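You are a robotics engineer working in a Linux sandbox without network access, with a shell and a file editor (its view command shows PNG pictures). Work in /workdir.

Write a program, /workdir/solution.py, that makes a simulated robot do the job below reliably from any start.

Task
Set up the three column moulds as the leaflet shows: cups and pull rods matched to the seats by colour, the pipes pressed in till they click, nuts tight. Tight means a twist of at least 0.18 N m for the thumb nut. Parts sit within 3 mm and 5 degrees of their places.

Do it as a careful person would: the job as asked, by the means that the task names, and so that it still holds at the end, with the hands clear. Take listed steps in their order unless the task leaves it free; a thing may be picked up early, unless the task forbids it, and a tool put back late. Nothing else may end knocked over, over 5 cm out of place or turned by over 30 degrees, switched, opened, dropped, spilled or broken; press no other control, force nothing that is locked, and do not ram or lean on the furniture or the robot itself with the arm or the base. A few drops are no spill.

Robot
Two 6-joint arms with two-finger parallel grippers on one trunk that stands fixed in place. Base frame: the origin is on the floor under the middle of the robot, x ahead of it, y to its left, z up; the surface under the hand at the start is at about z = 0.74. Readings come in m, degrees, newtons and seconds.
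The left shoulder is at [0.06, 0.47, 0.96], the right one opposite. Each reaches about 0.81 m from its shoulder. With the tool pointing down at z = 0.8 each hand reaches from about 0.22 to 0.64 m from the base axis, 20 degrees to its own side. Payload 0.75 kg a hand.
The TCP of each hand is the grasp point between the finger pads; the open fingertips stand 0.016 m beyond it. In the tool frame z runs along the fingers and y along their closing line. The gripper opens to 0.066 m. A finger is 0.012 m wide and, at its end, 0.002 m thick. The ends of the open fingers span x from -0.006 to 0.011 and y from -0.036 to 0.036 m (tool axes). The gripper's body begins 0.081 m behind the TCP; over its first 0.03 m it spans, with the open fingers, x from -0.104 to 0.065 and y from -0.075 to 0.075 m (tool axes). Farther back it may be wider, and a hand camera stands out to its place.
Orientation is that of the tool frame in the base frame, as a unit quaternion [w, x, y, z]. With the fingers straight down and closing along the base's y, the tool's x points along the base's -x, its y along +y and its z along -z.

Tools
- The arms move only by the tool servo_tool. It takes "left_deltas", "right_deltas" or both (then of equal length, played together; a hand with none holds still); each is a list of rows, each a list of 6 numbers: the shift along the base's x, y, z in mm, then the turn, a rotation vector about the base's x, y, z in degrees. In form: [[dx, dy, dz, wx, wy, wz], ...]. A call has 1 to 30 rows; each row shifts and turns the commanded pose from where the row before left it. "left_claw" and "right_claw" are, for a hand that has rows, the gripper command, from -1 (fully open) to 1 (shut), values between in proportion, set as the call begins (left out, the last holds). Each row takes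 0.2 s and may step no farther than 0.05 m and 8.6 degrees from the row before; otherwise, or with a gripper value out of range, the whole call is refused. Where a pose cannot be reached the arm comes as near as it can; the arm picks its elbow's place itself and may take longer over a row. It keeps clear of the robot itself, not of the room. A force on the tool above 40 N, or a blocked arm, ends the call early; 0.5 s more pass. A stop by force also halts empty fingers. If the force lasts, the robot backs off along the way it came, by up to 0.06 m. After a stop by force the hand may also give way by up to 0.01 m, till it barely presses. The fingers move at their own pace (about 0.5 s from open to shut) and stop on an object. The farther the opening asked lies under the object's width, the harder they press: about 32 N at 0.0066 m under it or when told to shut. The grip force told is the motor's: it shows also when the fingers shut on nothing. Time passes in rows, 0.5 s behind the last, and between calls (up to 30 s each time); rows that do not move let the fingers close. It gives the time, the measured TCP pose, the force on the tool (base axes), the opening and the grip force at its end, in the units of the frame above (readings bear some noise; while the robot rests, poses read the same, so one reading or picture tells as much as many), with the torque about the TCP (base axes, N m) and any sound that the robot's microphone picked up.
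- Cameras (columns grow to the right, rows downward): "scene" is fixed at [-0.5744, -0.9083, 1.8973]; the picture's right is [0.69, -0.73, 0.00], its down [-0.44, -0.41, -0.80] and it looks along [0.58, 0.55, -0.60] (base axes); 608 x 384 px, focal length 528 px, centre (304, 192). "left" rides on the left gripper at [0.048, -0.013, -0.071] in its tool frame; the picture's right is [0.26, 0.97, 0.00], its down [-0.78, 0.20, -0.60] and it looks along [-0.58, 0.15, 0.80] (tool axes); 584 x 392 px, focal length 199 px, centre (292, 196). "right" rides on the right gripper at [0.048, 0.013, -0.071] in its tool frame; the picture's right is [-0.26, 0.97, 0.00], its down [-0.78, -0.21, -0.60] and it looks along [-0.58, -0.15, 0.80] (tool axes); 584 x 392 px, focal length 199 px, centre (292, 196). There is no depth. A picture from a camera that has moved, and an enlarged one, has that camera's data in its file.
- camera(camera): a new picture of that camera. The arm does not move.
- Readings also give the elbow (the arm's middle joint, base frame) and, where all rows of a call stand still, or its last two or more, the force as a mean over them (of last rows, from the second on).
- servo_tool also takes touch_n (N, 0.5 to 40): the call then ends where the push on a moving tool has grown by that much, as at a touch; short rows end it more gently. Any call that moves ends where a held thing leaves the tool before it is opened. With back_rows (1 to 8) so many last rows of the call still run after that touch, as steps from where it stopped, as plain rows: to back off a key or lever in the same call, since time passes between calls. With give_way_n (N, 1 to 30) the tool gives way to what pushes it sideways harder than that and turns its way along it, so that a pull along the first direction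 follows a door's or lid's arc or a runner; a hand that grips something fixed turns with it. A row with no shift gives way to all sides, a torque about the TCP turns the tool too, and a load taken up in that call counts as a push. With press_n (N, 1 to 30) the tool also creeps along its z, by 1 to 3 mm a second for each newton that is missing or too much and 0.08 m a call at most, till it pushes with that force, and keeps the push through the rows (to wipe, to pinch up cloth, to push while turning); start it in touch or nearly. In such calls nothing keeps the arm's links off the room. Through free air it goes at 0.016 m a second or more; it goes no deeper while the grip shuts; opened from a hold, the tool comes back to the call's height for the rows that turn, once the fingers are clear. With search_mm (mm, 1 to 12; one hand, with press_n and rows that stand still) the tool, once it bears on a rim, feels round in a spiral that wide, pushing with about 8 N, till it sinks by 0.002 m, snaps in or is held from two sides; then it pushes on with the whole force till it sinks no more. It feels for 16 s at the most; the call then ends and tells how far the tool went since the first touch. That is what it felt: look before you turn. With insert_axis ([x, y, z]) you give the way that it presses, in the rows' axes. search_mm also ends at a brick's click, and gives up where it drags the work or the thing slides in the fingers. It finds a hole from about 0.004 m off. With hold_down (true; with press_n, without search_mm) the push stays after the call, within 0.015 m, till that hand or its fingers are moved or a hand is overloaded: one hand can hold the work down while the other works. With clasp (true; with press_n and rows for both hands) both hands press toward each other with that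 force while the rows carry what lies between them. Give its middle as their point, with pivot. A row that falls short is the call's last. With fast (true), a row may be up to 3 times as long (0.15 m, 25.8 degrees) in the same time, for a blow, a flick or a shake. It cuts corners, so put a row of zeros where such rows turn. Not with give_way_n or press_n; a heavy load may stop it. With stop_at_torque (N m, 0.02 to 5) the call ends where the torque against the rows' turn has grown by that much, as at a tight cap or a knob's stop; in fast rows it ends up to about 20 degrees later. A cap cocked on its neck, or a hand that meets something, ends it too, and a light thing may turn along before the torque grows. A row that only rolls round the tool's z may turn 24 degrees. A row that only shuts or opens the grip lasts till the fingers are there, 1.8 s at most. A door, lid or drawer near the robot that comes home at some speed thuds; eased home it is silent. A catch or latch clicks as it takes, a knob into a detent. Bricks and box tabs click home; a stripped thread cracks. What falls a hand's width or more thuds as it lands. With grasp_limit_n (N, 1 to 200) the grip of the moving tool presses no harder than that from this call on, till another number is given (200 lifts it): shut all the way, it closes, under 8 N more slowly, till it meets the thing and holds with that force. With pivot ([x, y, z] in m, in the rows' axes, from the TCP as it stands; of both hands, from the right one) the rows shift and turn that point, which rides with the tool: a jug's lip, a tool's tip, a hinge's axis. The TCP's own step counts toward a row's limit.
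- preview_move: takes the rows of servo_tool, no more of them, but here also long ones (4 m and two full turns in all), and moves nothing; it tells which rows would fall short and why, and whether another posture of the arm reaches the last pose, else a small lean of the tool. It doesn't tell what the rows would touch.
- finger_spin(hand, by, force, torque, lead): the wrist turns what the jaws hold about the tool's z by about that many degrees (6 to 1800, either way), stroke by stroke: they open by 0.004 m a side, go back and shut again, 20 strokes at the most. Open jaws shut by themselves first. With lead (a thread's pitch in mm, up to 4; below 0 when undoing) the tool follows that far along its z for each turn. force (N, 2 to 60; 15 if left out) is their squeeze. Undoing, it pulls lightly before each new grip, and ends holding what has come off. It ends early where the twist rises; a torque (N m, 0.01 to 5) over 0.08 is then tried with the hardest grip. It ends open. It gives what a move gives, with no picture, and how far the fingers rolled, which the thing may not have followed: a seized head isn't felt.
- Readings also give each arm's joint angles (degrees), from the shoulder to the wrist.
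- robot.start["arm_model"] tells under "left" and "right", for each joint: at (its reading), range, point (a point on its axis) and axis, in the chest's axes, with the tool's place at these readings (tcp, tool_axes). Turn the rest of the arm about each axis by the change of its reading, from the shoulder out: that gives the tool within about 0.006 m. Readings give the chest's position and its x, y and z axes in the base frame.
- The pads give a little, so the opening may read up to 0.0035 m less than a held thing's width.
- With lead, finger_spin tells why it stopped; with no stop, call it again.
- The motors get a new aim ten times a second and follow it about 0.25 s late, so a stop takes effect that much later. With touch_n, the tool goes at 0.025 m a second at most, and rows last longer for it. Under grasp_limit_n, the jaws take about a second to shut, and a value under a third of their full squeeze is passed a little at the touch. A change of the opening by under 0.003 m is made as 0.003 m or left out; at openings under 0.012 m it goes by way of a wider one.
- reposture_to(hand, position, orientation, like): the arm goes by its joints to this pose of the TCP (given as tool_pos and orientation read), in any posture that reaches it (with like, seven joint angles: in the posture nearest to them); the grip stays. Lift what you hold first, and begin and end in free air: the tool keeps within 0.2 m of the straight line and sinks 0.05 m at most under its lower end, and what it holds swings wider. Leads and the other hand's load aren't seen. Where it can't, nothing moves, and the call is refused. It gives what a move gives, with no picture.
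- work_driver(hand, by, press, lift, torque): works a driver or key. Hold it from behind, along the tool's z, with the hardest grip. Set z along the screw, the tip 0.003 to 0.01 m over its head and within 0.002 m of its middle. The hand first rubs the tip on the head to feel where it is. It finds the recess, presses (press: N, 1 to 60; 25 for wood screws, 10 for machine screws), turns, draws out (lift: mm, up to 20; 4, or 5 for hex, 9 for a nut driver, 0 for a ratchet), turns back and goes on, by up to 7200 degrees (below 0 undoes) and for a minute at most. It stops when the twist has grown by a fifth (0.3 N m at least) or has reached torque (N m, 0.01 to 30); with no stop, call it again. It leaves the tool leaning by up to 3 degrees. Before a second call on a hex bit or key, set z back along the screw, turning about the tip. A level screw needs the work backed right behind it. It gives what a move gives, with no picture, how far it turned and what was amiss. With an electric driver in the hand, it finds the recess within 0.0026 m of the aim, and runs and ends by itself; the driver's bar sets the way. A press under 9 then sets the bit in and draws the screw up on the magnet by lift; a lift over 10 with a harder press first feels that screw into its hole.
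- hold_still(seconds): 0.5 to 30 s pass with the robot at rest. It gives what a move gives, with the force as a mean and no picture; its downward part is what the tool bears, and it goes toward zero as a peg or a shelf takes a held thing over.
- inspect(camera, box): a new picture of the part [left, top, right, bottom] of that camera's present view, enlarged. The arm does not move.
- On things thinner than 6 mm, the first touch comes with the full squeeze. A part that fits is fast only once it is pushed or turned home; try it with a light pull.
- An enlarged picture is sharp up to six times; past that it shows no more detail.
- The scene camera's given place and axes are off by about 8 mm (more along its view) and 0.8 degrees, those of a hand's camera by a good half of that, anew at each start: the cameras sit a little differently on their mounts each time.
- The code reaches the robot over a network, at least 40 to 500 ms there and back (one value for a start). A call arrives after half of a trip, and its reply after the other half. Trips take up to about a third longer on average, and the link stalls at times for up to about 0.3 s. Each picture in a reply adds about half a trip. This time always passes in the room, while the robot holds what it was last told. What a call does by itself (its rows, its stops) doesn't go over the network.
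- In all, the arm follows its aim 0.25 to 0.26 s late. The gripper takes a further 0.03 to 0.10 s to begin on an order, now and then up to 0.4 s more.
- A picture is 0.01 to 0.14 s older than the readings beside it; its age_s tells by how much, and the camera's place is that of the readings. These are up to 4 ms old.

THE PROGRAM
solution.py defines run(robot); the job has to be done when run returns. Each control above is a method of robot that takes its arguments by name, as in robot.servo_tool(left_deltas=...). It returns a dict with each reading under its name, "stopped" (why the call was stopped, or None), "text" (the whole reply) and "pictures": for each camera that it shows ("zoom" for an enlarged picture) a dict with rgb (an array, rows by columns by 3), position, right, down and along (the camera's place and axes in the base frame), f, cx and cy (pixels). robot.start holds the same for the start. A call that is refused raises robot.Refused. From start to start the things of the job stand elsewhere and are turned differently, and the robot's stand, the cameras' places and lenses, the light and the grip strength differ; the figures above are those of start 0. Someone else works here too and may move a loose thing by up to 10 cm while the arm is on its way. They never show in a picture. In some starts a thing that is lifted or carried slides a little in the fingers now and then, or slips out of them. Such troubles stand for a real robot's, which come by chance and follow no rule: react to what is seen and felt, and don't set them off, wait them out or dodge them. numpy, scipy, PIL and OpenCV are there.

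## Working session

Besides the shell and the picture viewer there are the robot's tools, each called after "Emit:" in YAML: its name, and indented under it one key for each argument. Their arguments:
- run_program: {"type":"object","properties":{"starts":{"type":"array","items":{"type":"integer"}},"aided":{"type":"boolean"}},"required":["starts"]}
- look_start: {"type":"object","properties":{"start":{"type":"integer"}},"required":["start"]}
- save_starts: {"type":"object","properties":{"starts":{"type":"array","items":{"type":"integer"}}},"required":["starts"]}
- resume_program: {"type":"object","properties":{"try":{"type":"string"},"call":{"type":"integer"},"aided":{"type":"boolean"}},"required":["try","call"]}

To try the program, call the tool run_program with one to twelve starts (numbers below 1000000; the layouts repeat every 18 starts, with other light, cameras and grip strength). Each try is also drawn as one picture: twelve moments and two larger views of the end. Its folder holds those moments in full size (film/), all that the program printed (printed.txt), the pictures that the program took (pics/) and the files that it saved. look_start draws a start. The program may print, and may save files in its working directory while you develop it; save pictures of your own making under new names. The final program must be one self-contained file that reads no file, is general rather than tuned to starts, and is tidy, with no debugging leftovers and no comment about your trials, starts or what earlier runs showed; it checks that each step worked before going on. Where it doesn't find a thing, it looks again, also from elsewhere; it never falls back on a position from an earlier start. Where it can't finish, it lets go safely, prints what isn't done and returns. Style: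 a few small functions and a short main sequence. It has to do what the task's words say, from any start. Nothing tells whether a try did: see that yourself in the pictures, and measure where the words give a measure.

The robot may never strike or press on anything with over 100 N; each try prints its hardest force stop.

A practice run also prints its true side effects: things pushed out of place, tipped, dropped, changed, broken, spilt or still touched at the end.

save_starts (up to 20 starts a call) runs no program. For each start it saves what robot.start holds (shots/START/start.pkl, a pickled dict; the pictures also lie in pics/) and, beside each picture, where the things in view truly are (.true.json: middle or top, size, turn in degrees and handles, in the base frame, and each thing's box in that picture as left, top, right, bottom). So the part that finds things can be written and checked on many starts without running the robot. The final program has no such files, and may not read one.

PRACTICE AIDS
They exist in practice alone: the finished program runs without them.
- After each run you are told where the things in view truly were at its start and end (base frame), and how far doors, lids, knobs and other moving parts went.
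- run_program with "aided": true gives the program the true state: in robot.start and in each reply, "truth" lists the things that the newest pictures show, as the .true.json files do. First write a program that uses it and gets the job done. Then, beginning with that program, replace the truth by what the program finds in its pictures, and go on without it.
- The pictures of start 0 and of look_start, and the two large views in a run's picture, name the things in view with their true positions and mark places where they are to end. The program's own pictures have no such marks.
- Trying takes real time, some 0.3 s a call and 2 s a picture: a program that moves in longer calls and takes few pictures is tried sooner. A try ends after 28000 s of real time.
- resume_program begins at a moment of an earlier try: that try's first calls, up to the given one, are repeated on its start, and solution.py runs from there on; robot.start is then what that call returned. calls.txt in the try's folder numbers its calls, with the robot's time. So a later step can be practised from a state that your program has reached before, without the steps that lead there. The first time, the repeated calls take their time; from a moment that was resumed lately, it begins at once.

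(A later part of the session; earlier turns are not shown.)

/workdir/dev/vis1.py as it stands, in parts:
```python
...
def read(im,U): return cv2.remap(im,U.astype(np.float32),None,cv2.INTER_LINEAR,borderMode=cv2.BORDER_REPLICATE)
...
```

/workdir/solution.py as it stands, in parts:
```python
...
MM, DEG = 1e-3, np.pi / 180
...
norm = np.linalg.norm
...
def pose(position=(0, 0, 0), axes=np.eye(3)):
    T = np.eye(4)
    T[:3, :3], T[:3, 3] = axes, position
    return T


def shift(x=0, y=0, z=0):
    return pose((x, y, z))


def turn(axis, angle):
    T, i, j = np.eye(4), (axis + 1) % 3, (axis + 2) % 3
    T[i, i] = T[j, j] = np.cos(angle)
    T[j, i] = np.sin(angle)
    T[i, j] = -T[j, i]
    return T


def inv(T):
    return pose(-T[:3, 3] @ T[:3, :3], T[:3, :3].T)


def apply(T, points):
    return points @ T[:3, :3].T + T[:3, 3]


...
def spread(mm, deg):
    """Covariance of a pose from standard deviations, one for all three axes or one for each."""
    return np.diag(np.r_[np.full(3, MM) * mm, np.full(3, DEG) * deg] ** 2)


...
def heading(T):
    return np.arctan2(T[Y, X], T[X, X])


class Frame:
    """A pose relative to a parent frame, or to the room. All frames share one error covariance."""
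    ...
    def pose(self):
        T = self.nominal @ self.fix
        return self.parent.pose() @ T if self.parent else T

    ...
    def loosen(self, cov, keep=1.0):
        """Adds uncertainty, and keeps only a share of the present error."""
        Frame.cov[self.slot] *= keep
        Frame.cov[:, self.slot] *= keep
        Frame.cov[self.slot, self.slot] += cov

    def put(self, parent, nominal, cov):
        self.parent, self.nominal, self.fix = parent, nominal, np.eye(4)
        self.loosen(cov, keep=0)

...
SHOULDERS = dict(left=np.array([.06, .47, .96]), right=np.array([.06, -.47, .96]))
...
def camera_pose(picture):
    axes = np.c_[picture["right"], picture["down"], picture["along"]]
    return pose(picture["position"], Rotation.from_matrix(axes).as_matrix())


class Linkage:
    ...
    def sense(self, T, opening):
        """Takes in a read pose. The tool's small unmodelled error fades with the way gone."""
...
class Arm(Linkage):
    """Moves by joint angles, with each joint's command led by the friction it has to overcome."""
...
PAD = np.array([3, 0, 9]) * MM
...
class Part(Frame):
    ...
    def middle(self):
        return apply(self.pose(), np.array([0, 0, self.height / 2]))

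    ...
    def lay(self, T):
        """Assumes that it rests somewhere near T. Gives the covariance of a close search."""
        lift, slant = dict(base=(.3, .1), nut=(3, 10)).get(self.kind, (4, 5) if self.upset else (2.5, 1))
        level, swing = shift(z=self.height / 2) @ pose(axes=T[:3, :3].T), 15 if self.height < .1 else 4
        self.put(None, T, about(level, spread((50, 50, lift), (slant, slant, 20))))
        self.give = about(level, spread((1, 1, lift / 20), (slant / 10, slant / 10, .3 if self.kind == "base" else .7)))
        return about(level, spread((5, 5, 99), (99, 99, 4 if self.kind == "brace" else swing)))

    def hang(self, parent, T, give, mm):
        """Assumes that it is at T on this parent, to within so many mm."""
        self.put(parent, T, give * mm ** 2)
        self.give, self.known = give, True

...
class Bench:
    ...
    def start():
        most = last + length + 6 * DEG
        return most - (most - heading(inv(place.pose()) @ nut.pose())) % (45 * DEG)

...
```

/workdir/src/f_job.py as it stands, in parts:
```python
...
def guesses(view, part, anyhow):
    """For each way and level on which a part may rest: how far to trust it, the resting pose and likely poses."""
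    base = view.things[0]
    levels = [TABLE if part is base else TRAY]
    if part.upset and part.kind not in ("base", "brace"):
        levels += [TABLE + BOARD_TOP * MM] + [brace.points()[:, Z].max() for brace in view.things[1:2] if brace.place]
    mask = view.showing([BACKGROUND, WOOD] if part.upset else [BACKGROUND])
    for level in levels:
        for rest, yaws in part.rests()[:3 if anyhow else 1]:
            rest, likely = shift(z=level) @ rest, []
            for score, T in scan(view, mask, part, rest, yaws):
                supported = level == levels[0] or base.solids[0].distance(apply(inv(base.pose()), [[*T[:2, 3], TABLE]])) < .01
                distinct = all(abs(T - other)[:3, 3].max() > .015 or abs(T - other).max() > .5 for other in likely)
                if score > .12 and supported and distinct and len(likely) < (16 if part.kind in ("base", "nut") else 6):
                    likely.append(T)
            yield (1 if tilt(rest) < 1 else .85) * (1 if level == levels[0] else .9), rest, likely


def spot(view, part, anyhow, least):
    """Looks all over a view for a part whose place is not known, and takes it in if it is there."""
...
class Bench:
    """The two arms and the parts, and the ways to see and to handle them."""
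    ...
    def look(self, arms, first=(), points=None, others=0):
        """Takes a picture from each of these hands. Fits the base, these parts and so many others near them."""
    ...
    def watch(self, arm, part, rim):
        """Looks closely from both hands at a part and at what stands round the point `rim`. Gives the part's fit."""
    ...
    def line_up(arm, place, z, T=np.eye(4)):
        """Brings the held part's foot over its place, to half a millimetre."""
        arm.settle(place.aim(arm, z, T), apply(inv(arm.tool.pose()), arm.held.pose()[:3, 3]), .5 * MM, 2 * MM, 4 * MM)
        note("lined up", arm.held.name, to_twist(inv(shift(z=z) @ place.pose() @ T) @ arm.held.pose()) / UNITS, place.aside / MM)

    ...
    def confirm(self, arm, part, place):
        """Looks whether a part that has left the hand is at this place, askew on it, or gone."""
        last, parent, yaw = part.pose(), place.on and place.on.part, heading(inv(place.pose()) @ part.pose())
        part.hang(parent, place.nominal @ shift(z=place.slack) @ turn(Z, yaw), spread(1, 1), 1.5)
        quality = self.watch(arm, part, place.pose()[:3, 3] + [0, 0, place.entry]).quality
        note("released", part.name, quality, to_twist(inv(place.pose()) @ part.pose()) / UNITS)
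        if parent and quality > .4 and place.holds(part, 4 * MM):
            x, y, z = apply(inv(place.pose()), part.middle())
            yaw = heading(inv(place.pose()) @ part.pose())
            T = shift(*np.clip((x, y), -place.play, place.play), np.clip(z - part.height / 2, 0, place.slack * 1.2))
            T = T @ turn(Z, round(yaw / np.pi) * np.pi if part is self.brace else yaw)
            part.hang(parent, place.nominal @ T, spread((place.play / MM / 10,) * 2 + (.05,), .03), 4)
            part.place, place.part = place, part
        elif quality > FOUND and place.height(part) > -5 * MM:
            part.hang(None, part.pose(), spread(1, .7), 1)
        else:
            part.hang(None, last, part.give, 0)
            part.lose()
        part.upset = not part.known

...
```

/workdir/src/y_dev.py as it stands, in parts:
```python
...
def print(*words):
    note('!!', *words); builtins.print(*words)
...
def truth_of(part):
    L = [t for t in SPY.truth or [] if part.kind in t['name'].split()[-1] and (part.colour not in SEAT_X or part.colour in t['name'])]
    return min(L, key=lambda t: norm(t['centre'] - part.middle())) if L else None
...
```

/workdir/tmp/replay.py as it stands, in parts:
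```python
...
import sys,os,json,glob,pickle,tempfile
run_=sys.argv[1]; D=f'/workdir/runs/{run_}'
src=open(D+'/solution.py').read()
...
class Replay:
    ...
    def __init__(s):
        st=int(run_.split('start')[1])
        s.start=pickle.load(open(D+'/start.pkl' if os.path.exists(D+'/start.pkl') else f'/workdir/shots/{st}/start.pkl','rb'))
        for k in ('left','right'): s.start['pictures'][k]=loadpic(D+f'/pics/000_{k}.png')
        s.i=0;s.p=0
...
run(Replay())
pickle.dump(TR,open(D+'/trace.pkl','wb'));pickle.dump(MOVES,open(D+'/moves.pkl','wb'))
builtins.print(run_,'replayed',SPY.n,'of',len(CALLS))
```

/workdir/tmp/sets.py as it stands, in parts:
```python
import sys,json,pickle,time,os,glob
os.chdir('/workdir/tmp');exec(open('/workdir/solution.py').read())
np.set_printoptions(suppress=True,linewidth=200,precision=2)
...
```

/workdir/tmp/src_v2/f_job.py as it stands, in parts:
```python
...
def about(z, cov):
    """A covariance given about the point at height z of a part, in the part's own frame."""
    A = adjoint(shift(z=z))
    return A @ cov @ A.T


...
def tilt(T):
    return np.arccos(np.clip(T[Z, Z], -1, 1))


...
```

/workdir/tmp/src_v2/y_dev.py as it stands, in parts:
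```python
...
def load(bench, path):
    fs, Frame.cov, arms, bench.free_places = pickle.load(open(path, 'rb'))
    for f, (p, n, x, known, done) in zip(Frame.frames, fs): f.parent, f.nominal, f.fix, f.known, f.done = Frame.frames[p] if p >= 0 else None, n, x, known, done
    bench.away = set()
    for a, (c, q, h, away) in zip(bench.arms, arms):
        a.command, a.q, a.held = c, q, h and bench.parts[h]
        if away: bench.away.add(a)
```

```bash
cd /workdir; python3 - <<'EOF'
def sub(f,a,b,n=1):
    s=open(f).read(); assert a in s,(f,a); open(f,'w').write(s.replace(a,b,n))
sub('src/f_job.py','yield (1 if tilt(rest) < 1 else .85) *','yield (1 if tilt(rest) < 1 and part.kind != "brace" else .85) *')
EOF
./build y_dev.py; ls runs/022*/trace.pkl; cat > tmp/shadow.py <<'EOF'
# runs the present estimator on the pictures and readings of a run-022 trace
import sys,os,json,pickle,time
run_=sys.argv[1];D=f'/workdir/runs/{run_}';os.makedirs('/workdir/tmp/sh_'+run_,exist_ok=True);os.chdir('/workdir/tmp/sh_'+run_);exec(open('/workdir/solution.py').read())
from PIL import Image
def loadpic(p):
    d=json.load(open(p[:-4]+'.json')); d={k:np.array(v) if isinstance(v,list) else v for k,v in d.items()}; d['rgb']=np.array(Image.open(p).convert('RGB')); return d
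class R: Refused=Exception;start=pickle.load(open(f'/workdir/shots/{run_.split("start")[1]}/start.pkl','rb'))
class S: n=0;truth=None;bench=None
SPY=S;TR=pickle.load(open(D+'/trace.pkl','rb'));PIC={k:loadpic(D+f'/pics/000_{k}.png') for k in SHOULDERS}
def photo(self,points=None):
    p=PIC[self.side];self.sense(camera_pose(p)@inv(self.camera.nominal),self.opening);return p
Arm.photograph=photo
b=Bench(R);F=Frame.frames;A={a.side:a for a in b.arms}
def de(x): return F[x[1]] if isinstance(x,tuple) and x[0]=='F' else A[x[1]] if isinstance(x,tuple) and x[0]=='A' else [de(y) for y in x] if isinstance(x,list) else x
for e in TR:
    op=e['op'];SPY.n=e.get('n',SPY.n)
    if op=='note':
        SPY.truth=e['truth'];w=e['w']
        if w[0] in('lined up','released') or w[0]=='nut at':
            cands=[de(h) for h in e['held']] or [p for p in b.parts if p.known and p.name==(w[1] if w[0]=='released' else 'nut')]
            arm=min(b.arms,key=lambda a:a.tool.pose()[2,3]);p=min(cands,key=lambda p:norm(p.middle()-arm.tool.pose()[:3,3]))
            t,tb=truth_of(p),truth_of(b.base)
            if t and tb:
                old=e['poses'];i=b.parts.index(p);mid=lambda T,q:apply(T,[0,0,q.height/2])
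                tr=np.array(t['centre'])-tb['centre']
                builtins.print(SPY.n,w[0],p.name,'new',(p.middle()-b.base.middle()-tr)/MM,'%.1f'%(tilt(p.pose())/DEG),'old',(mid(old[i],p)-mid(old[0],b.base)-tr)/MM,'%.1f'%(tilt(old[i])/DEG),'true tilt',t['tilt'],LAST)
        continue
    if op=='fix':
        if isinstance(F[e['i']],Part): F[e['i']].fix=F[e['i']].fix@e['T']
        continue
    if 'known' in e and e['n']:
        for f,k in zip(F,e['known']):
            if isinstance(f,Part):f.known=bool(k)
        for s,h in e['held'].items():A[s].held=de(h)
    s,a=de(e['self']),de(list(e['a']))
    oct_=lambda p:turn(Z,-22.5*DEG*(p.kind=='nut'))
    if op=='sense':
        if e['n']:s.sense(*a)
    elif op=='loosen':
        if isinstance(s,Part) and s is not b.base:s.loosen(*a,**e['k'])
    elif op=='put':
        par,T,cov=a
        if par and not isinstance(par,Part): s.hang(par,T@oct_(s),about(inv(T@oct_(s))@pose(PAD),spread((1,.2,1),(.8,2,.8))),.1);s.place=None
        else: s.put(par,T,cov)
    elif op=='attach':
        par=a[0];T=inv(par.pose())@s.pose() if par else s.pose();s.hang(par,T,spread(1,1),1.5)
    elif op=='stand':
        T=s.pose();T=shift(*T[:3,3])@turn(Z,heading(T));T=inv(s.parent.pose())@T if s.parent else T
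        s.hang(s.parent,shift(*T[:3,3])@turn(Z,heading(T)),spread((.2,.2,.05),.03),4);s.place=s.parent
    elif op=='spot':
        if e['found']:
            spot(VIEW,s,a[0],.4)
            if not s.known: builtins.print('not found',s.name);s.lay(e['T']);s.known=True
    elif e['n']:
        for side,path in e['pics']:PIC[side]=loadpic(path)
        arm,first=a[0],a[1] if len(a)>1 else []
        if op=='watch': f=b.watch(arm,first[-1],np.array(a[2])[-1]) if first[-1].known else None;LAST=f and '%.2f/%s swell %s'%(f.quality,[o.count for o in f.outlines],getattr(f,'swell',0))
        elif len(first)>3: VIEW=b.look([arm],others=20)[0][0]
        else: b.look([arm],first,others=7)
builtins.print('cpu',time.process_time())
EOF
(timeout 570 python3 tmp/shadow.py 022_start13 > tmp/o1 2>&1 & timeout 570 python3 tmp/shadow.py 022_start1 > tmp/o2 2>&1; wait; cut -c1-170 tmp/o1 | sed -E 's/  +/ /g' | head -110; cut -c1-170 tmp/o2 | sed -E 's/  +/ /g'| head -40)
```

```text
runs/022_start0/trace.pkl
runs/022_start1/trace.pkl
runs/022_start13/trace.pkl
runs/022_start3/trace.pkl
41 lined up pink cup new [0.1 2.1 0.4] 0.1 old [0.2 2.1 0.4] 0.1 true tilt 1 0.65/[495, 154] swell [-0.3 -0.1]
47 released pink cup new [0.5 0.1 0.3] 0.8 old [0.4 0.4 0.3] 0.2 true tilt 0 0.74/[499, 198] swell [-0.2 -0.1]
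72 lined up yellow cup new [2.1 1.3 0.2] 0.6 old [2.2 1.2 0.1] 0.5 true tilt 1 0.51/[486, 250] swell [-0. -0.2]
78 released yellow cup new [0.3 0. 0.1] 0.1 old [ 0.4 -0. 0.1] 0.1 true tilt 0 0.62/[475, 208] swell [-0. -0.1]
104 lined up blue cup new [ 1.4 0.2 -0.1] 3.6 old [ 1.3 0.3 -0.4] 0.3 true tilt 2 0.62/[480, 137] swell [-0.1 -0.2]
110 released blue cup new [-0.4 -0.2 0.2] 1.2 old [-0.6 0.1 -0.2] 1.0 true tilt 0 0.56/[475, 187] swell [-0.1 -0.2]
137 lined up pipe new [0.2 0.3 0.2] 2.0 old [-0.5 1.4 -1.3] 0.7 true tilt 2 0.71/[324, 144] swell [-0.1 0.2]
148 lined up pipe new [0.1 0.5 0.3] 0.6 old [ 0.6 0.6 -0.9] 0.4 true tilt 1 0.71/[328, 143] swell [-0.1 0.2]
161 released pipe new [-0.5 -0.4 -0.3] 0.1 old [-0.3 -0.3 -0.6] 0.1 true tilt 0 0.75/[403, 179] swell [-0.2 0.3]
176 lined up pipe new [ 0.1 1.4 -0.8] 0.3 old [ 0.1 1.5 -1.1] 0.3 true tilt 1 0.63/[166, 159] swell [-0.2 0.3]
190 released pipe new [ 0.6 -0.3 -0.5] 0.4 old [ 0.7 -0. -0.8] 0.4 true tilt 0 0.70/[202, 186] swell [-0.4 0.2]
210 lined up pipe new [ 0.1 -0.9 0.2] 0.3 old [ 0.2 -0.8 0.1] 0.3 true tilt 0 0.68/[225, 124] swell [0.1 0.1]
224 released pipe new [ 0.3 -0.1 -0.6] 0.2 old [ 0.4 -0. -0.6] 0.2 true tilt 0 0.77/[225, 151] swell [0. 0.2]
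246 lined up brace new [1.8 0.7 0.4] 8.5 old [1.9 0.6 0. ] 8.4 true tilt 8 0.71/[427, 632] swell [-0.1 -0.2]
257 lined up brace new [1.7 0.6 0.4] 9.0 old [1.7 0.5 0.1] 8.9 true tilt 9 0.71/[420, 622] swell [-0.1 -0.3]
271 lined up brace new [ 1.9 0.3 -0.7] 0.4 old [ 1.7 0.3 -0.8] 0.5 true tilt 1 0.68/[345, 474] swell [ 0. -0.3]
278 released brace new [ 0.8 -1. -0.5] 0.3 old [ 0.6 -0.9 -0.6] 0.2 true tilt 0 0.70/[131, 434] swell [ 0.1 -0.3]
299 lined up nut new [ 0.6 -0.3 0.7] 1.1 old [ 0.8 -0.2 1. ] 1.0 true tilt 1 0.85/[238, 55] swell [ 0. -0.2]
305 released nut new [ 0.2 -0.1 -0. ] 0.3 old [ 0.3 -0.1 0.3] 0.2 true tilt 0 0.84/[258, 90] swell [ 0.3 -0.2]
319 nut at nut new [ 0.8 -0.2 0.4] 0.0 old [ 0.8 -0.3 0.5] 0.1 true tilt 0 0.66/[186, 38] swell [0. 0.1]
327 nut at nut new [-0.1 -0.2 -0.3] 0.1 old [-0.1 -0.4 -0.2] 0.1 true tilt 0 0.68/[172, 39] swell [-0.1 -0.1]
335 nut at nut new [-0.2 -0.1 -0. ] 0.1 old [-0.3 -0.4 0.1] 0.2 true tilt 0 0.64/[174, 40] swell [-0.1 0. ]
343 nut at nut new [-0.4 -0.1 0.1] 0.2 old [-0.4 -0.4 0.2] 0.2 true tilt 0 0.63/[171, 43] swell [-0.1 -0.1]
353 nut at nut new [-0.5 -0.1 0.4] 0.2 old [-0.6 -0.4 0.5] 0.3 true tilt 0 0.62/[171, 41] swell [-0.1 -0. ]
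361 nut at nut new [ 0.4 -0. -0.3] 0.3 old [ 0.3 -0.4 -0.3] 0.4 true tilt 0 0.63/[169, 39] swell [-0.1 -0. ]
370 nut at nut new [-1.1 0. -0.1] 0.3 old [-1.3 -0.4 -0.1] 0.4 true tilt 0 0.61/[170, 41] swell [-0.1 0.1]
402 nut at nut new [-0.3 0.1 0.2] 0.4 old [-0.4 -0.3 0.2] 0.5 true tilt 0 0.64/[179, 36] swell [-0.2 -0. ]
441 lined up nut new [ 0.4 -0. -1. ] 1.1 old [-0.2 -0.1 -0.9] 0.4 true tilt 1 0.65/[225, 61] swell [ 0.1 -0. ]
447 released nut new [ 0.7 0.2 -0.5] 0.3 old [-0.1 0.2 -0.2] 0.1 true tilt 0 0.74/[235, 83] swell [ 0.2 -0.1]
463 nut at nut new [ 0.9 -0. -0.3] 0.0 old [-1. 0.2 -0. ] 0.0 true tilt 0 0.77/[155, 81] swell [0.2 0. ]
473 nut at nut new [ 0.7 -0.1 -1. ] 0.1 old [-0.6 0.2 -0.7] 0.1 true tilt 0 0.76/[155, 83] swell [0.1 0. ]
483 nut at nut new [-0.3 -0.3 -0.7] 0.1 old [-1.5 0.1 -0.4] 0.1 true tilt 0 0.75/[156, 83] swell [0.1 0. ]
493 nut at nut new [-0.2 -0.2 -0.4] 0.1 old [-1.3 0.1 -0.1] 0.0 true tilt 0 0.71/[155, 85] swell [ 0. -0.]
503 nut at nut new [ 0.4 -0.3 -0.2] 0.1 old [-0.9 0. 0.3] 0.1 true tilt 0 0.72/[155, 85] swell [0.1 0. ]
513 nut at nut new [-0. -0.3 -0.9] 0.1 old [-1.3 0.1 -0.4] 0.1 true tilt 0 0.71/[155, 88] swell [0.1 0. ]
523 nut at nut new [-0.3 -0.3 -0.6] 0.1 old [-1. 0. -0.1] 0.1 true tilt 0 0.74/[153, 84] swell [ 0.2 -0. ]
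553 nut at nut new [-0.1 -0.3 -0.3] 0.1 old [-1.2 0.1 0.1] 0.1 true tilt 0 0.72/[156, 85] swell [0.1 0.1]
586 lined up pink rod new [ 1.7 -1. 0.2] 1.2 old [ 1.8 -1.3 -0.3] 0.4 true tilt 1 0.71/[107, 196] swell [-0.2 -0.2]
597 lined up pink rod new [ 2.1 -1.4 0.3] 1.7 old [ 2.8 -2.1 -0.6] 0.5 true tilt 2 0.70/[104, 193] swell [-0.2 -0.2]
607 lined up pink rod new [ 2.3 -1.3 -0.1] 1.9 old [ 3.4 -2.6 -1.7] 0.3 true tilt 2 0.73/[104, 194] swell [-0.2 -0.2]
618 lined up pink rod new [ 1.7 -0.9 0.7] 2.4 old [ 2.9 -2.7 -1. ] 0.6 true tilt 2 0.73/[104, 200] swell [-0.3 -0.1]
629 lined up pink rod new [ 1.9 -1.5 -0. ] 2.3 old [ 3.1 -3.4 -1.9] 0.4 true tilt 2 0.71/[103, 198] swell [-0.2 -0.2]
635 lined up pink rod new [ 1.6 -1.2 -0. ] 2.4 old [ 2.8 -3.2 -2. ] 0.5 true tilt 2 0.73/[104, 199] swell [-0.3 -0.1]
646 lined up pink rod new [ 2.2 -1.2 0.7] 2.2 old [ 3.3 -3.4 -1.2] 0.4 true tilt 2 0.71/[102, 198] swell [-0.2 -0.1]
657 lined up pink rod new [ 2.3 -1.2 0.2] 1.9 old [ 3.4 -3.4 -1.7] 0.2 true tilt 2 0.74/[103, 198] swell [-0.2 -0.2]
668 released pink rod new [-0.8 -4.4 0. ] 2.7 old [-4.5 -1.3 -0.2] 2.0 true tilt 0 0.40/[106, 55] swell [0.1 0. ]
686 lined up pink rod new [ 2. -1.2 -0. ] 1.6 old [ 2.3 -3.4 -1.5] 0.2 true tilt 2 0.73/[106, 191] swell [-0.2 -0.2]
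697 lined up pink rod new [ 2.3 -1.2 0.9] 2.3 old [ 2.9 -3.8 -0.8] 0.6 true tilt 2 0.71/[107, 196] swell [-0.2 -0.2]
708 lined up pink rod new [ 1.8 -1.1 1.1] 2.0 old [ 2.4 -3.7 -0.6] 0.3 true tilt 2 0.70/[105, 193] swell [-0.2 -0.2]
714 lined up pink rod new [ 1.9 -1.2 0.1] 2.0 old [ 2.5 -4.1 -1.8] 0.2 true tilt 2 0.72/[105, 194] swell [-0.2 -0.1]
725 lined up pink rod new [ 2.3 -0.6 0.1] 2.3 old [ 3. -3.4 -1.7] 0.6 true tilt 2 0.72/[103, 197] swell [-0.3 -0.1]
736 lined up pink rod new [ 1.7 -1.6 0.7] 2.0 old [ 2.4 -4.6 -1.2] 0.3 true tilt 2 0.71/[105, 194] swell [-0.3 -0.1]
747 lined up pink rod new [ 1.3 -0.6 0.7] 1.7 old [ 2.1 -3.8 -1.2] 0.2 true tilt 2 0.73/[105, 193] swell [-0.3 -0.2]
758 lined up pink rod new [ 1.8 -0.9 1.1] 2.4 old [ 2.7 -4.2 -1. ] 0.6 true tilt 2 0.75/[105, 195] swell [-0.2 -0.2]
769 released pink rod new [-2.4 -4.1 0.1] 2.1 old [-4.1 -1.5 0.5] 1.6 true tilt 0 0.47/[106, 35] swell [0. 0.]
794 lined up pink rod new [ 2. -0.6 0.5] 2.0 old [ 2. 2. -1.4] 0.2 true tilt 2 0.72/[105, 184] swell [-0.2 -0.3]
805 lined up pink rod new [ 2.1 -0.1 0.1] 1.0 old [ 1.8 2. -1.8] 0.8 true tilt 1 0.70/[105, 180] swell [-0.2 -0.1]
809 lined up pink rod new [ 0.6 -1.5 0.5] 1.6 old [ 0.9 1.3 -1.6] 0.6 true tilt 2 0.72/[105, 186] swell [-0.2 -0.2]
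820 lined up pink rod new [ 2.3 -0.5 1. ] 2.3 old [ 3.2 2.4 -1.2] 0.2 true tilt 3 0.71/[105, 181] swell [-0.2 -0.1]
831 lined up pink rod new [ 2.3 -0.6 0.7] 1.7 old [ 2.8 1.9 -1.5] 0.5 true tilt 2 0.72/[105, 191] swell [-0.2 -0.2]
842 lined up pink rod new [ 2.4 -0.8 0.1] 2.1 old [ 3.2 2. -2. ] 0.3 true tilt 2 0.70/[104, 188] swell [-0.2 -0.1]
847 lined up pink rod new [1.4 0.2 0.9] 0.9 old [ 1.1 -1.5 0.4] 0.3 true tilt 1 0.72/[105, 186] swell [-0.2 -0.2]
855 released pink rod new [ 1.6 0.1 -0.1] 0.9 old [ 1. -0.6 -1.1] 0.5 true tilt 0 0.57/[61, 59] swell [0. 0.]
877 lined up yellow rod new [ 1.6 -0.6 0.4] 0.6 old [ 1.2 -0.8 0.2] 0.4 true tilt 1 0.54/[159, 194] swell [-0.1 -0. ]
885 released yellow rod new [ 1.6 -0.2 -0.5] 1.0 old [ 2.2 -0.2 -0.1] 2.0 true tilt 0 0.50/[48, 60] swell [0.1 0.1]
906 lined up yellow rod new [ 0.8 -0.6 0.6] 0.4 old [ 0. -0.7 0.3] 0.3 true tilt 0 0.55/[157, 193] swell [-0.1 -0.1]
914 released yellow rod new [ 1.2 -0.1 -0.8] 0.7 old [ 1.3 0.2 -1. ] 1.1 true tilt 0 0.49/[48, 61] swell [0.1 0.1]
936 lined up blue rod new [ 0.9 -0. 0.7] 0.2 old [0.1 0.1 0.4] 0.1 true tilt 0 0.58/[186, 186] swell [-0. -0.1]
944 released blue rod new [ 1. -0.4 -1. ] 0.6 old [0.4 0. 0.1] 0.9 true tilt 0 0.49/[44, 62] swell [0.1 0.1]
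966 lined up collar new [1.7 1.3 0. ] 0.5 old [ 1.3 1.7 -0.1] 0.6 true tilt 1 0.59/[522, 321] swell [ 0. -0.]
972 lined up collar new [ 0.8 1.1 -0.2] 0.1 old [ 0.8 1.4 -0.1] 0.2 true tilt 0 0.58/[442, 327] swell [ 0. -0.]
978 released collar new [-0.5 -0.2 -0.1] 0.1 old [-0.7 0.1 -0.1] 0.0 true tilt 0 0.63/[493, 315] swell [-0.1 0. ]
1000 lined up collar new [0.2 1. 0.3] 0.1 old [-0.1 0.6 -0. ] 0.1 true tilt 0 0.62/[578, 305] swell [-0.1 -0.1]
1010 lined up collar new [-0.4 0.6 0.4] 0.6 old [-0.6 0.4 0.3] 0.6 true tilt 1 0.55/[499, 230] swell [-0.1 -0.1]
1016 released collar new [ 0.2 0.1 -0. ] 0.2 old [ 0.2 -0.6 -0.1] 0.2 true tilt 0 0.65/[530, 303] swell [-0. -0.1]
1033 lined up collar new [ 0.4 -0.2 1.3] 0.6 old [-0. -0.9 1.2] 0.5 true tilt 0 0.57/[533, 273] swell [-0.1 -0.1]
1039 lined up collar new [0.6 0.1 0.1] 0.3 old [ 0.2 -0.3 -0.1] 0.3 true tilt 0 0.53/[471, 228] swell [-0.1 -0.1]
1045 released collar new [ 1.1 -0.1 -0. ] 0.2 old [ 1.1 -0.5 -0.2] 0.3 true tilt 0 0.62/[436, 262] swell [-0.2 0. ]
cpu 89.163283164
31 lined up pink cup new [-0.7 -0. -0.8] 0.4 old [-1. -0.1 -0.8] 0.4 true tilt 0 0.62/[443, 136] swell [-0.2 -0.1]
37 released pink cup new [-0.8 -0. 0. ] 0.4 old [-1. -0.1 -0. ] 0.4 true tilt 0 0.77/[410, 187] swell [-0.2 -0. ]
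58 lined up yellow cup new [-1.1 0.3 -0.6] 0.6 old [-0.8 0.5 -1. ] 0.1 true tilt 1 0.56/[435, 109] swell [-0.1 -0.2]
64 released yellow cup new [-0.7 0.7 0.1] 0.3 old [-0.6 0.6 0. ] 0.3 true tilt 0 0.67/[465, 170] swell [-0.1 -0.1]
88 lined up blue cup new [-0.6 -0.9 -0. ] 0.2 old [-0.4 -1.1 -0.1] 0.2 true tilt 0 0.66/[431, 183] swell [-0.2 -0. ]
94 released blue cup new [0. 0.6 0. ] 0.1 old [ 0.2 0.6 -0. ] 0.1 true tilt 0 0.73/[431, 181] swell [-0.2 -0.1]
116 released pipe new [-0.2 0. -0.1] 0.2 old [-0.3 -0.7 -0.5] 0.4 true tilt 0 0.66/[210, 193] swell [-0.1 0.1]
160 lined up pipe new [-5.7 4.5 -0.5] 7.6 old [-0.9 -1.8 -3. ] 0.4 true tilt 1 0.63/[334, 70] swell [-0.1 0. ]
171 released pipe new [-0.7 1.1 -7.9] 9.9 old [-3.3 5.2 -8.5] 1.9 true tilt 10 0.78/[326, 82] swell [0. 0.2]
cpu 28.212929393
```

```bash
cd /workdir; ls; wc -l src/*.py solution.py
```

```text
__pycache__
build
dev
lg
log.txt
pics
runs
shots
solution.py
src
start0
tmp
vw
   128 src/a_geom.py
   140 src/b_shape.py
   259 src/c_vision.py
   184 src/d_arm.py
   204 src/e_plan.py
   383 src/f_job.py
   242 src/g_job.py
    71 src/y_dev.py
    67 src/z_exp.py
    76 src/z_exp2.py
    38 src/z_hyst.py
     8 src/z_sur.py
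  1612 solution.py
  3412 total
```

```bash
cd /workdir; cat src/a_geom.py src/b_shape.py
```

```text
"""Sets up the three column moulds: cups, pipes, brace, thumb nuts, pull rods and collars.

Parts are found by fitting edge models to the hand cameras' pictures. One Kalman filter holds the
poses of all parts together with the errors of the arms and cameras, so every picture also
calibrates the robot. Lengths are in metres and angles in radians, but shapes are given in mm.
"""
import cv2
import numpy as np
from scipy.linalg import block_diag
from scipy.spatial import ConvexHull
from scipy.spatial.transform import Rotation

MM, DEG = 1e-3, np.pi / 180
X, Y, Z = 0, 1, 2
TABLE, TRAY = 0.740, 0.744
RNG = np.random.default_rng(0)
norm = np.linalg.norm


class Trouble(Exception):
    """A step did not work."""


# ---------------------------------------------------------------- poses

def pose(position=(0, 0, 0), axes=np.eye(3)):
    T = np.eye(4)
    T[:3, :3], T[:3, 3] = axes, position
    return T


def shift(x=0, y=0, z=0):
    return pose((x, y, z))


def turn(axis, angle):
    T, i, j = np.eye(4), (axis + 1) % 3, (axis + 2) % 3
    T[i, i] = T[j, j] = np.cos(angle)
    T[j, i] = np.sin(angle)
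    T[i, j] = -T[j, i]
    return T


def inv(T):
    return pose(-T[:3, 3] @ T[:3, :3], T[:3, :3].T)


def apply(T, points):
    return points @ T[:3, :3].T + T[:3, 3]


def from_twist(twist):
    return pose(twist[:3], cv2.Rodrigues(np.array(twist[3:], float))[0])


def to_twist(T):
    return np.r_[T[:3, 3], Rotation.from_matrix(T[:3, :3]).as_rotvec()]


def adjoint(T):
    A = np.zeros((6, 6))
    x, y, z = T[:3, 3]
    A[:3, :3] = A[3:, 3:] = T[:3, :3]
    A[:3, 3:] = np.array([[0, -z, y], [z, 0, -x], [-y, x, 0]]) @ T[:3, :3]
    return A


def spread(mm, deg):
    """Covariance of a pose from standard deviations, one for all three axes or one for each."""
    return np.diag(np.r_[np.full(3, MM) * mm, np.full(3, DEG) * deg] ** 2)


def about(T, cov):
    """A covariance that is given for a frame at pose T, as it holds for the origin."""
    return adjoint(T) @ cov @ adjoint(T).T


def tilt(T):
    return np.arccos(np.clip(T[Z, Z], -1, 1))


def heading(T):
    return np.arctan2(T[Y, X], T[X, X])


class Frame:
    """A pose relative to a parent frame, or to the room. All frames share one error covariance."""
    frames, cov = [], np.zeros((0, 0))

    def __init__(self, parent, nominal, cov):
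        self.parent, self.nominal, self.fix = parent, nominal, np.eye(4)
        self.slot = slice(len(Frame.cov), len(Frame.cov) + 6)
        Frame.frames.append(self)
        Frame.cov = block_diag(Frame.cov, cov)

    def pose(self):
        T = self.nominal @ self.fix
        return self.parent.pose() @ T if self.parent else T

    def jacobian(self, other):
        """How the errors of all frames show in this frame's pose as seen from the other."""
        J, back = np.zeros((6, len(Frame.cov))), inv(self.pose())
        for frame, sign in ((self, 1), (other, -1)):
            while frame:
                J[:, frame.slot] += sign * adjoint(back @ frame.pose())
                frame = frame.parent
        return J

    def loosen(self, cov, keep=1.0):
        """Adds uncertainty, and keeps only a share of the present error."""
        Frame.cov[self.slot] *= keep
        Frame.cov[:, self.slot] *= keep
        Frame.cov[self.slot, self.slot] += cov

    def put(self, parent, nominal, cov):
        self.parent, self.nominal, self.fix = parent, nominal, np.eye(4)
        self.loosen(cov, keep=0)

    @staticmethod
    def observe(J, change, before, after):
        """Takes in a fit that moved these relative poses by `change` and narrowed their covariance."""
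        gain = Frame.cov @ J.T @ np.linalg.inv(before)
        narrowing, errors = gain @ (before - after) @ gain.T, gain @ change
        Frame.cov = Frame.cov - (narrowing + narrowing.T) / 2
        for frame in Frame.frames:
            frame.fix = frame.fix @ from_twist(errors[frame.slot])


# ---------------------------------------------------------------- shapes

# The look of each material, and of an average background: log brightness, log R/G, log G/B.
MATERIALS = dict(background=(0, -.2, 0), unknown=(0, 0, 0), finger=(-1, 0, 0), wood=(0, .3, .35),
                 steel=(0, .1, 0), wire=(-.3, .1, 0), white=(.4, 0, 0), black=(-.6, 0, 0), glossy=(-.18, .1, -.17),
                 pink=(0, .6, -.2), yellow=(0, .3, .9), blue=(0, -.45, -.4))
CONTRAST = np.array(list(MATERIALS.values()))
BACKGROUND, UNKNOWN, FINGER, WOOD, RINGS, FAR = 0, 1, 2, 3, 9, 9.0


def segment(a, b, step):
    length = norm(b - a)
    n = max(2, int(length / step))
    return a + np.outer((np.arange(n) + .5) / n, b - a), np.tile((b - a) / length, (n, 1))


class Lathe:
    """A solid of revolution about z, from (radius, z) corners that run up its outer side."""

    def __init__(self, material, profile, x=0, y=0):
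        self.material = list(MATERIALS).index(material)
        self.profile, self.origin = np.array(profile) * MM, np.array([x, y, 0]) * MM
        r, z = self.profile.T
        self.centre = self.origin + [0, 0, (z.min() + z.max()) / 2]
        self.half = np.array([r.max(), np.ptp(z) / 2])
        self.radius = norm(self.half)

    def edges(self, eye, step):
        """Points and tangents of the corner circles, and of the outline as seen from the eye."""
        eye = eye - self.origin
        for r, z in np.unique(self.profile[self.profile[:, 0] > 0], axis=0):
            a = np.linspace(0, 2 * np.pi, max(12, int(2 * np.pi * r / step)), endpoint=False)
            cos, sin = np.cos(a), np.sin(a)
            yield self.origin + np.c_[r * cos, r * sin, 0 * a + z], np.c_[-sin, cos, 0 * a]
        for (r0, z0), (r1, z1) in zip(self.profile, self.profile[1:]):
            cos = (r0 + (r1 - r0) / (z1 - z0) * (eye[Z] - z0)) / norm(eye[:2]) if z1 > z0 else 1
            for side in (-1, 1) if abs(cos) < 1 else ():
                a = np.arctan2(eye[Y], eye[X]) + side * np.arccos(cos)
                ends = [self.origin + [r * np.cos(a), r * np.sin(a), z] for r, z in ((r0, z0), (r1, z1))]
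                yield segment(*ends, step)

    def cast(self, eye, rays):
        """Where each ray first hits, in ray lengths, and the z part of the normal there."""
        eye, (dx, dy, dz) = eye - self.origin, rays.T
        (r0, z0), (r1, z1) = self.profile[:-1].T[..., None], self.profile[1:].T[..., None]
        flat = z0 == z1
        slope = (r1 - r0) / np.where(flat, 1, z1 - z0)
        r = r0 + slope * (eye[Z] - z0)
        a = dx * dx + dy * dy - (slope * dz) ** 2
        b = dx * eye[X] + dy * eye[Y] - slope * r * dz
        root = np.sqrt(b * b - a * (eye[:2] @ eye[:2] - r * r))
        t = np.where(flat, (z0 - eye[Z]) / dz, (-b - np.sign(z1 - z0) * root) / a)
        r, z = np.hypot(eye[X] + t * dx, eye[Y] + t * dy), eye[Z] + t * dz
        t = np.where((np.where(flat, (r - r0) * (r - r1), (z - z0) * (z - z1)) < 0) & (t > 0), t, FAR)
        return t.min(0), ((r0 - r1) / np.hypot(r1 - r0, z1 - z0))[t.argmin(0), 0]

    def distance(self, points):
        d = points - self.centre
        return np.maximum(np.hypot(d[:, X], d[:, Y]) - self.half[0], abs(d[:, Z]) - self.half[1])


class Hull:
    """A convex solid, with (x, radius) holes along z."""

    def __init__(self, material, corners, holes=()):
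        self.material = list(MATERIALS).index(material)
        self.corners, self.holes = np.array(corners) * MM, np.reshape(holes, (-1, 2)) * MM
        self.centre = self.corners.mean(0)
        self.radius = norm(self.corners - self.centre, axis=1).max()
        self.planes = np.unique(ConvexHull(self.corners).equations.round(7), axis=0)
        on = abs(self.corners @ self.planes[:, :3].T + self.planes[:, 3]) < 1e-5
        self.lines = [(i, j) for i in range(len(on)) for j in range(i) if (on[i] & on[j]).sum() > 1]

    def edges(self, eye, step):
        for i, j in self.lines:
            yield segment(self.corners[i], self.corners[j], step)

    def cast(self, eye, rays):
        along = self.planes[:, :3] @ rays.T
        t = -(self.planes @ np.r_[eye, 1])[:, None] / along
        entries = np.where(along < 0, t, -FAR)
        near = entries.max(0)
        hit = (near > 0) & (near < np.where(along > 0, t, FAR).min(0))
        for x, r in self.holes:
            hit &= np.hypot(eye[X] + near * rays[:, X] - x, eye[Y] + near * rays[:, Y]) > r
        return np.where(hit, near, FAR), self.planes[entries.argmax(0), Z]

    def distance(self, points):
        return (points @ self.planes[:, :3].T + self.planes[:, 3]).max(1)


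def box(xs, ys, zs):
    return [(x, y, z) for x in xs for y in ys for z in zs]


SEAT_X = dict(pink=-72, yellow=0, blue=72)
POST_X, ROW_Y = (-137, 137), 3
BOARD_TOP, SEAT_FLOOR, RING_TOP, SHOULDER, STUD_TOP = 23, 24.5, 31, 105, 127
CUP_FLOOR, PIPE_STOP, CUP_HEIGHT, PIPE_LENGTH, ROD_LENGTH = 2.2, 3.7, 24, 120, 178
BRACE_THICK, SPIGOT, PITCH = 10, 10, 1


def shape(kind, colour):
    if kind == "base":
        ring = [(30.9, BOARD_TOP), (30.9, RING_TOP), (27.6, RING_TOP), (27.6, BOARD_TOP)]
        post = [(7, BOARD_TOP), (7, SHOULDER), (3, SHOULDER), (3, STUD_TOP), (0, STUD_TOP)]
        return ([Hull("wood", box((-155, 155), (-55, 55), (3.3, BOARD_TOP)))]
                + [Lathe(name, ring, x, ROW_Y) for name, x in SEAT_X.items()]
                + [Lathe("steel", post, x, ROW_Y) for x in POST_X])
    if kind == "brace":
        holes = [(x, 23) for x in SEAT_X.values()] + [(x, 3.3) for x in POST_X]
        return ([Hull("wood", box((-150, 150), (-29, 29), (0, BRACE_THICK)), holes)]
                + [Lathe("wood", [(r, BRACE_THICK), (r, 0)], x) for x, r in holes])
    if kind == "nut":
        octagon = [(14.4 * np.cos(a), 14.4 * np.sin(a), z) for a in np.arange(22.5, 360, 45) * DEG for z in (6, 18)]
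        return [Hull("glossy", octagon, [(0, 2.8)]), Lathe("glossy", [(2.8, 18), (2.8, 0), (9, 0), (9, 6)])]
    if kind == "rod":
        return [Lathe(colour, [(0, 0), (18, 0), (18, 5), (0, 5)]), Lathe("wire", [(2, 5), (2, 158)]),
                Lathe(colour, [(0, 158), (7.5, 158), (7.5, ROD_LENGTH), (0, ROD_LENGTH)])]
    if kind == "pipe":
        dim_bore = Lathe("unknown", [(0, 12), (19.4, 12), (19.4, PIPE_LENGTH - 12), (0, PIPE_LENGTH - 12)])
        return [Lathe(colour, [(19.5, 0), (22, 0), (22, PIPE_LENGTH), (19.5, PIPE_LENGTH), (19.5, 0)]), dim_bore]
    profiles = dict(
        cup=[(0, 0), (25.6, 0), (25.6, CUP_HEIGHT), (23.4, CUP_HEIGHT), (23.4, CUP_FLOOR), (0, CUP_FLOOR)],
        collar=[(14.7, 0), (17.5, 0), (17.5, SPIGOT), (23.8, SPIGOT), (28, 18), (28, 34), (24.8, 34),
                (24.8, 20), (14.7, 9.6), (14.7, 0)])
    return [Lathe(colour, profiles[kind])]


BODY = Hull("unknown", box((-104, 65), (-30, 30), (-81, -240)) + box((-35, 35), (-75, 75), (-81, -240)))


def hand_shape(opening):
    """A hand in the tool frame: the fingertips, whose outline is known, and masks for the rest."""
    tip = box((-1.4, 8.3), (0, 2.2), [16]) + box((-16.8, 17.7), (4.1, 20), [-28])
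    rest = box((-12, 19), (2, 20), [-13]) + box((-20, 33), (2, 34), [-36]) + box((-30, 26), (4, 44), [-80])
    return [Hull(material, [(x, side * (y + opening / MM / 2), z) for x, y, z in corners])
            for material, corners in (("finger", tip), ("unknown", rest)) for side in (-1, 1)] + [BODY]
```

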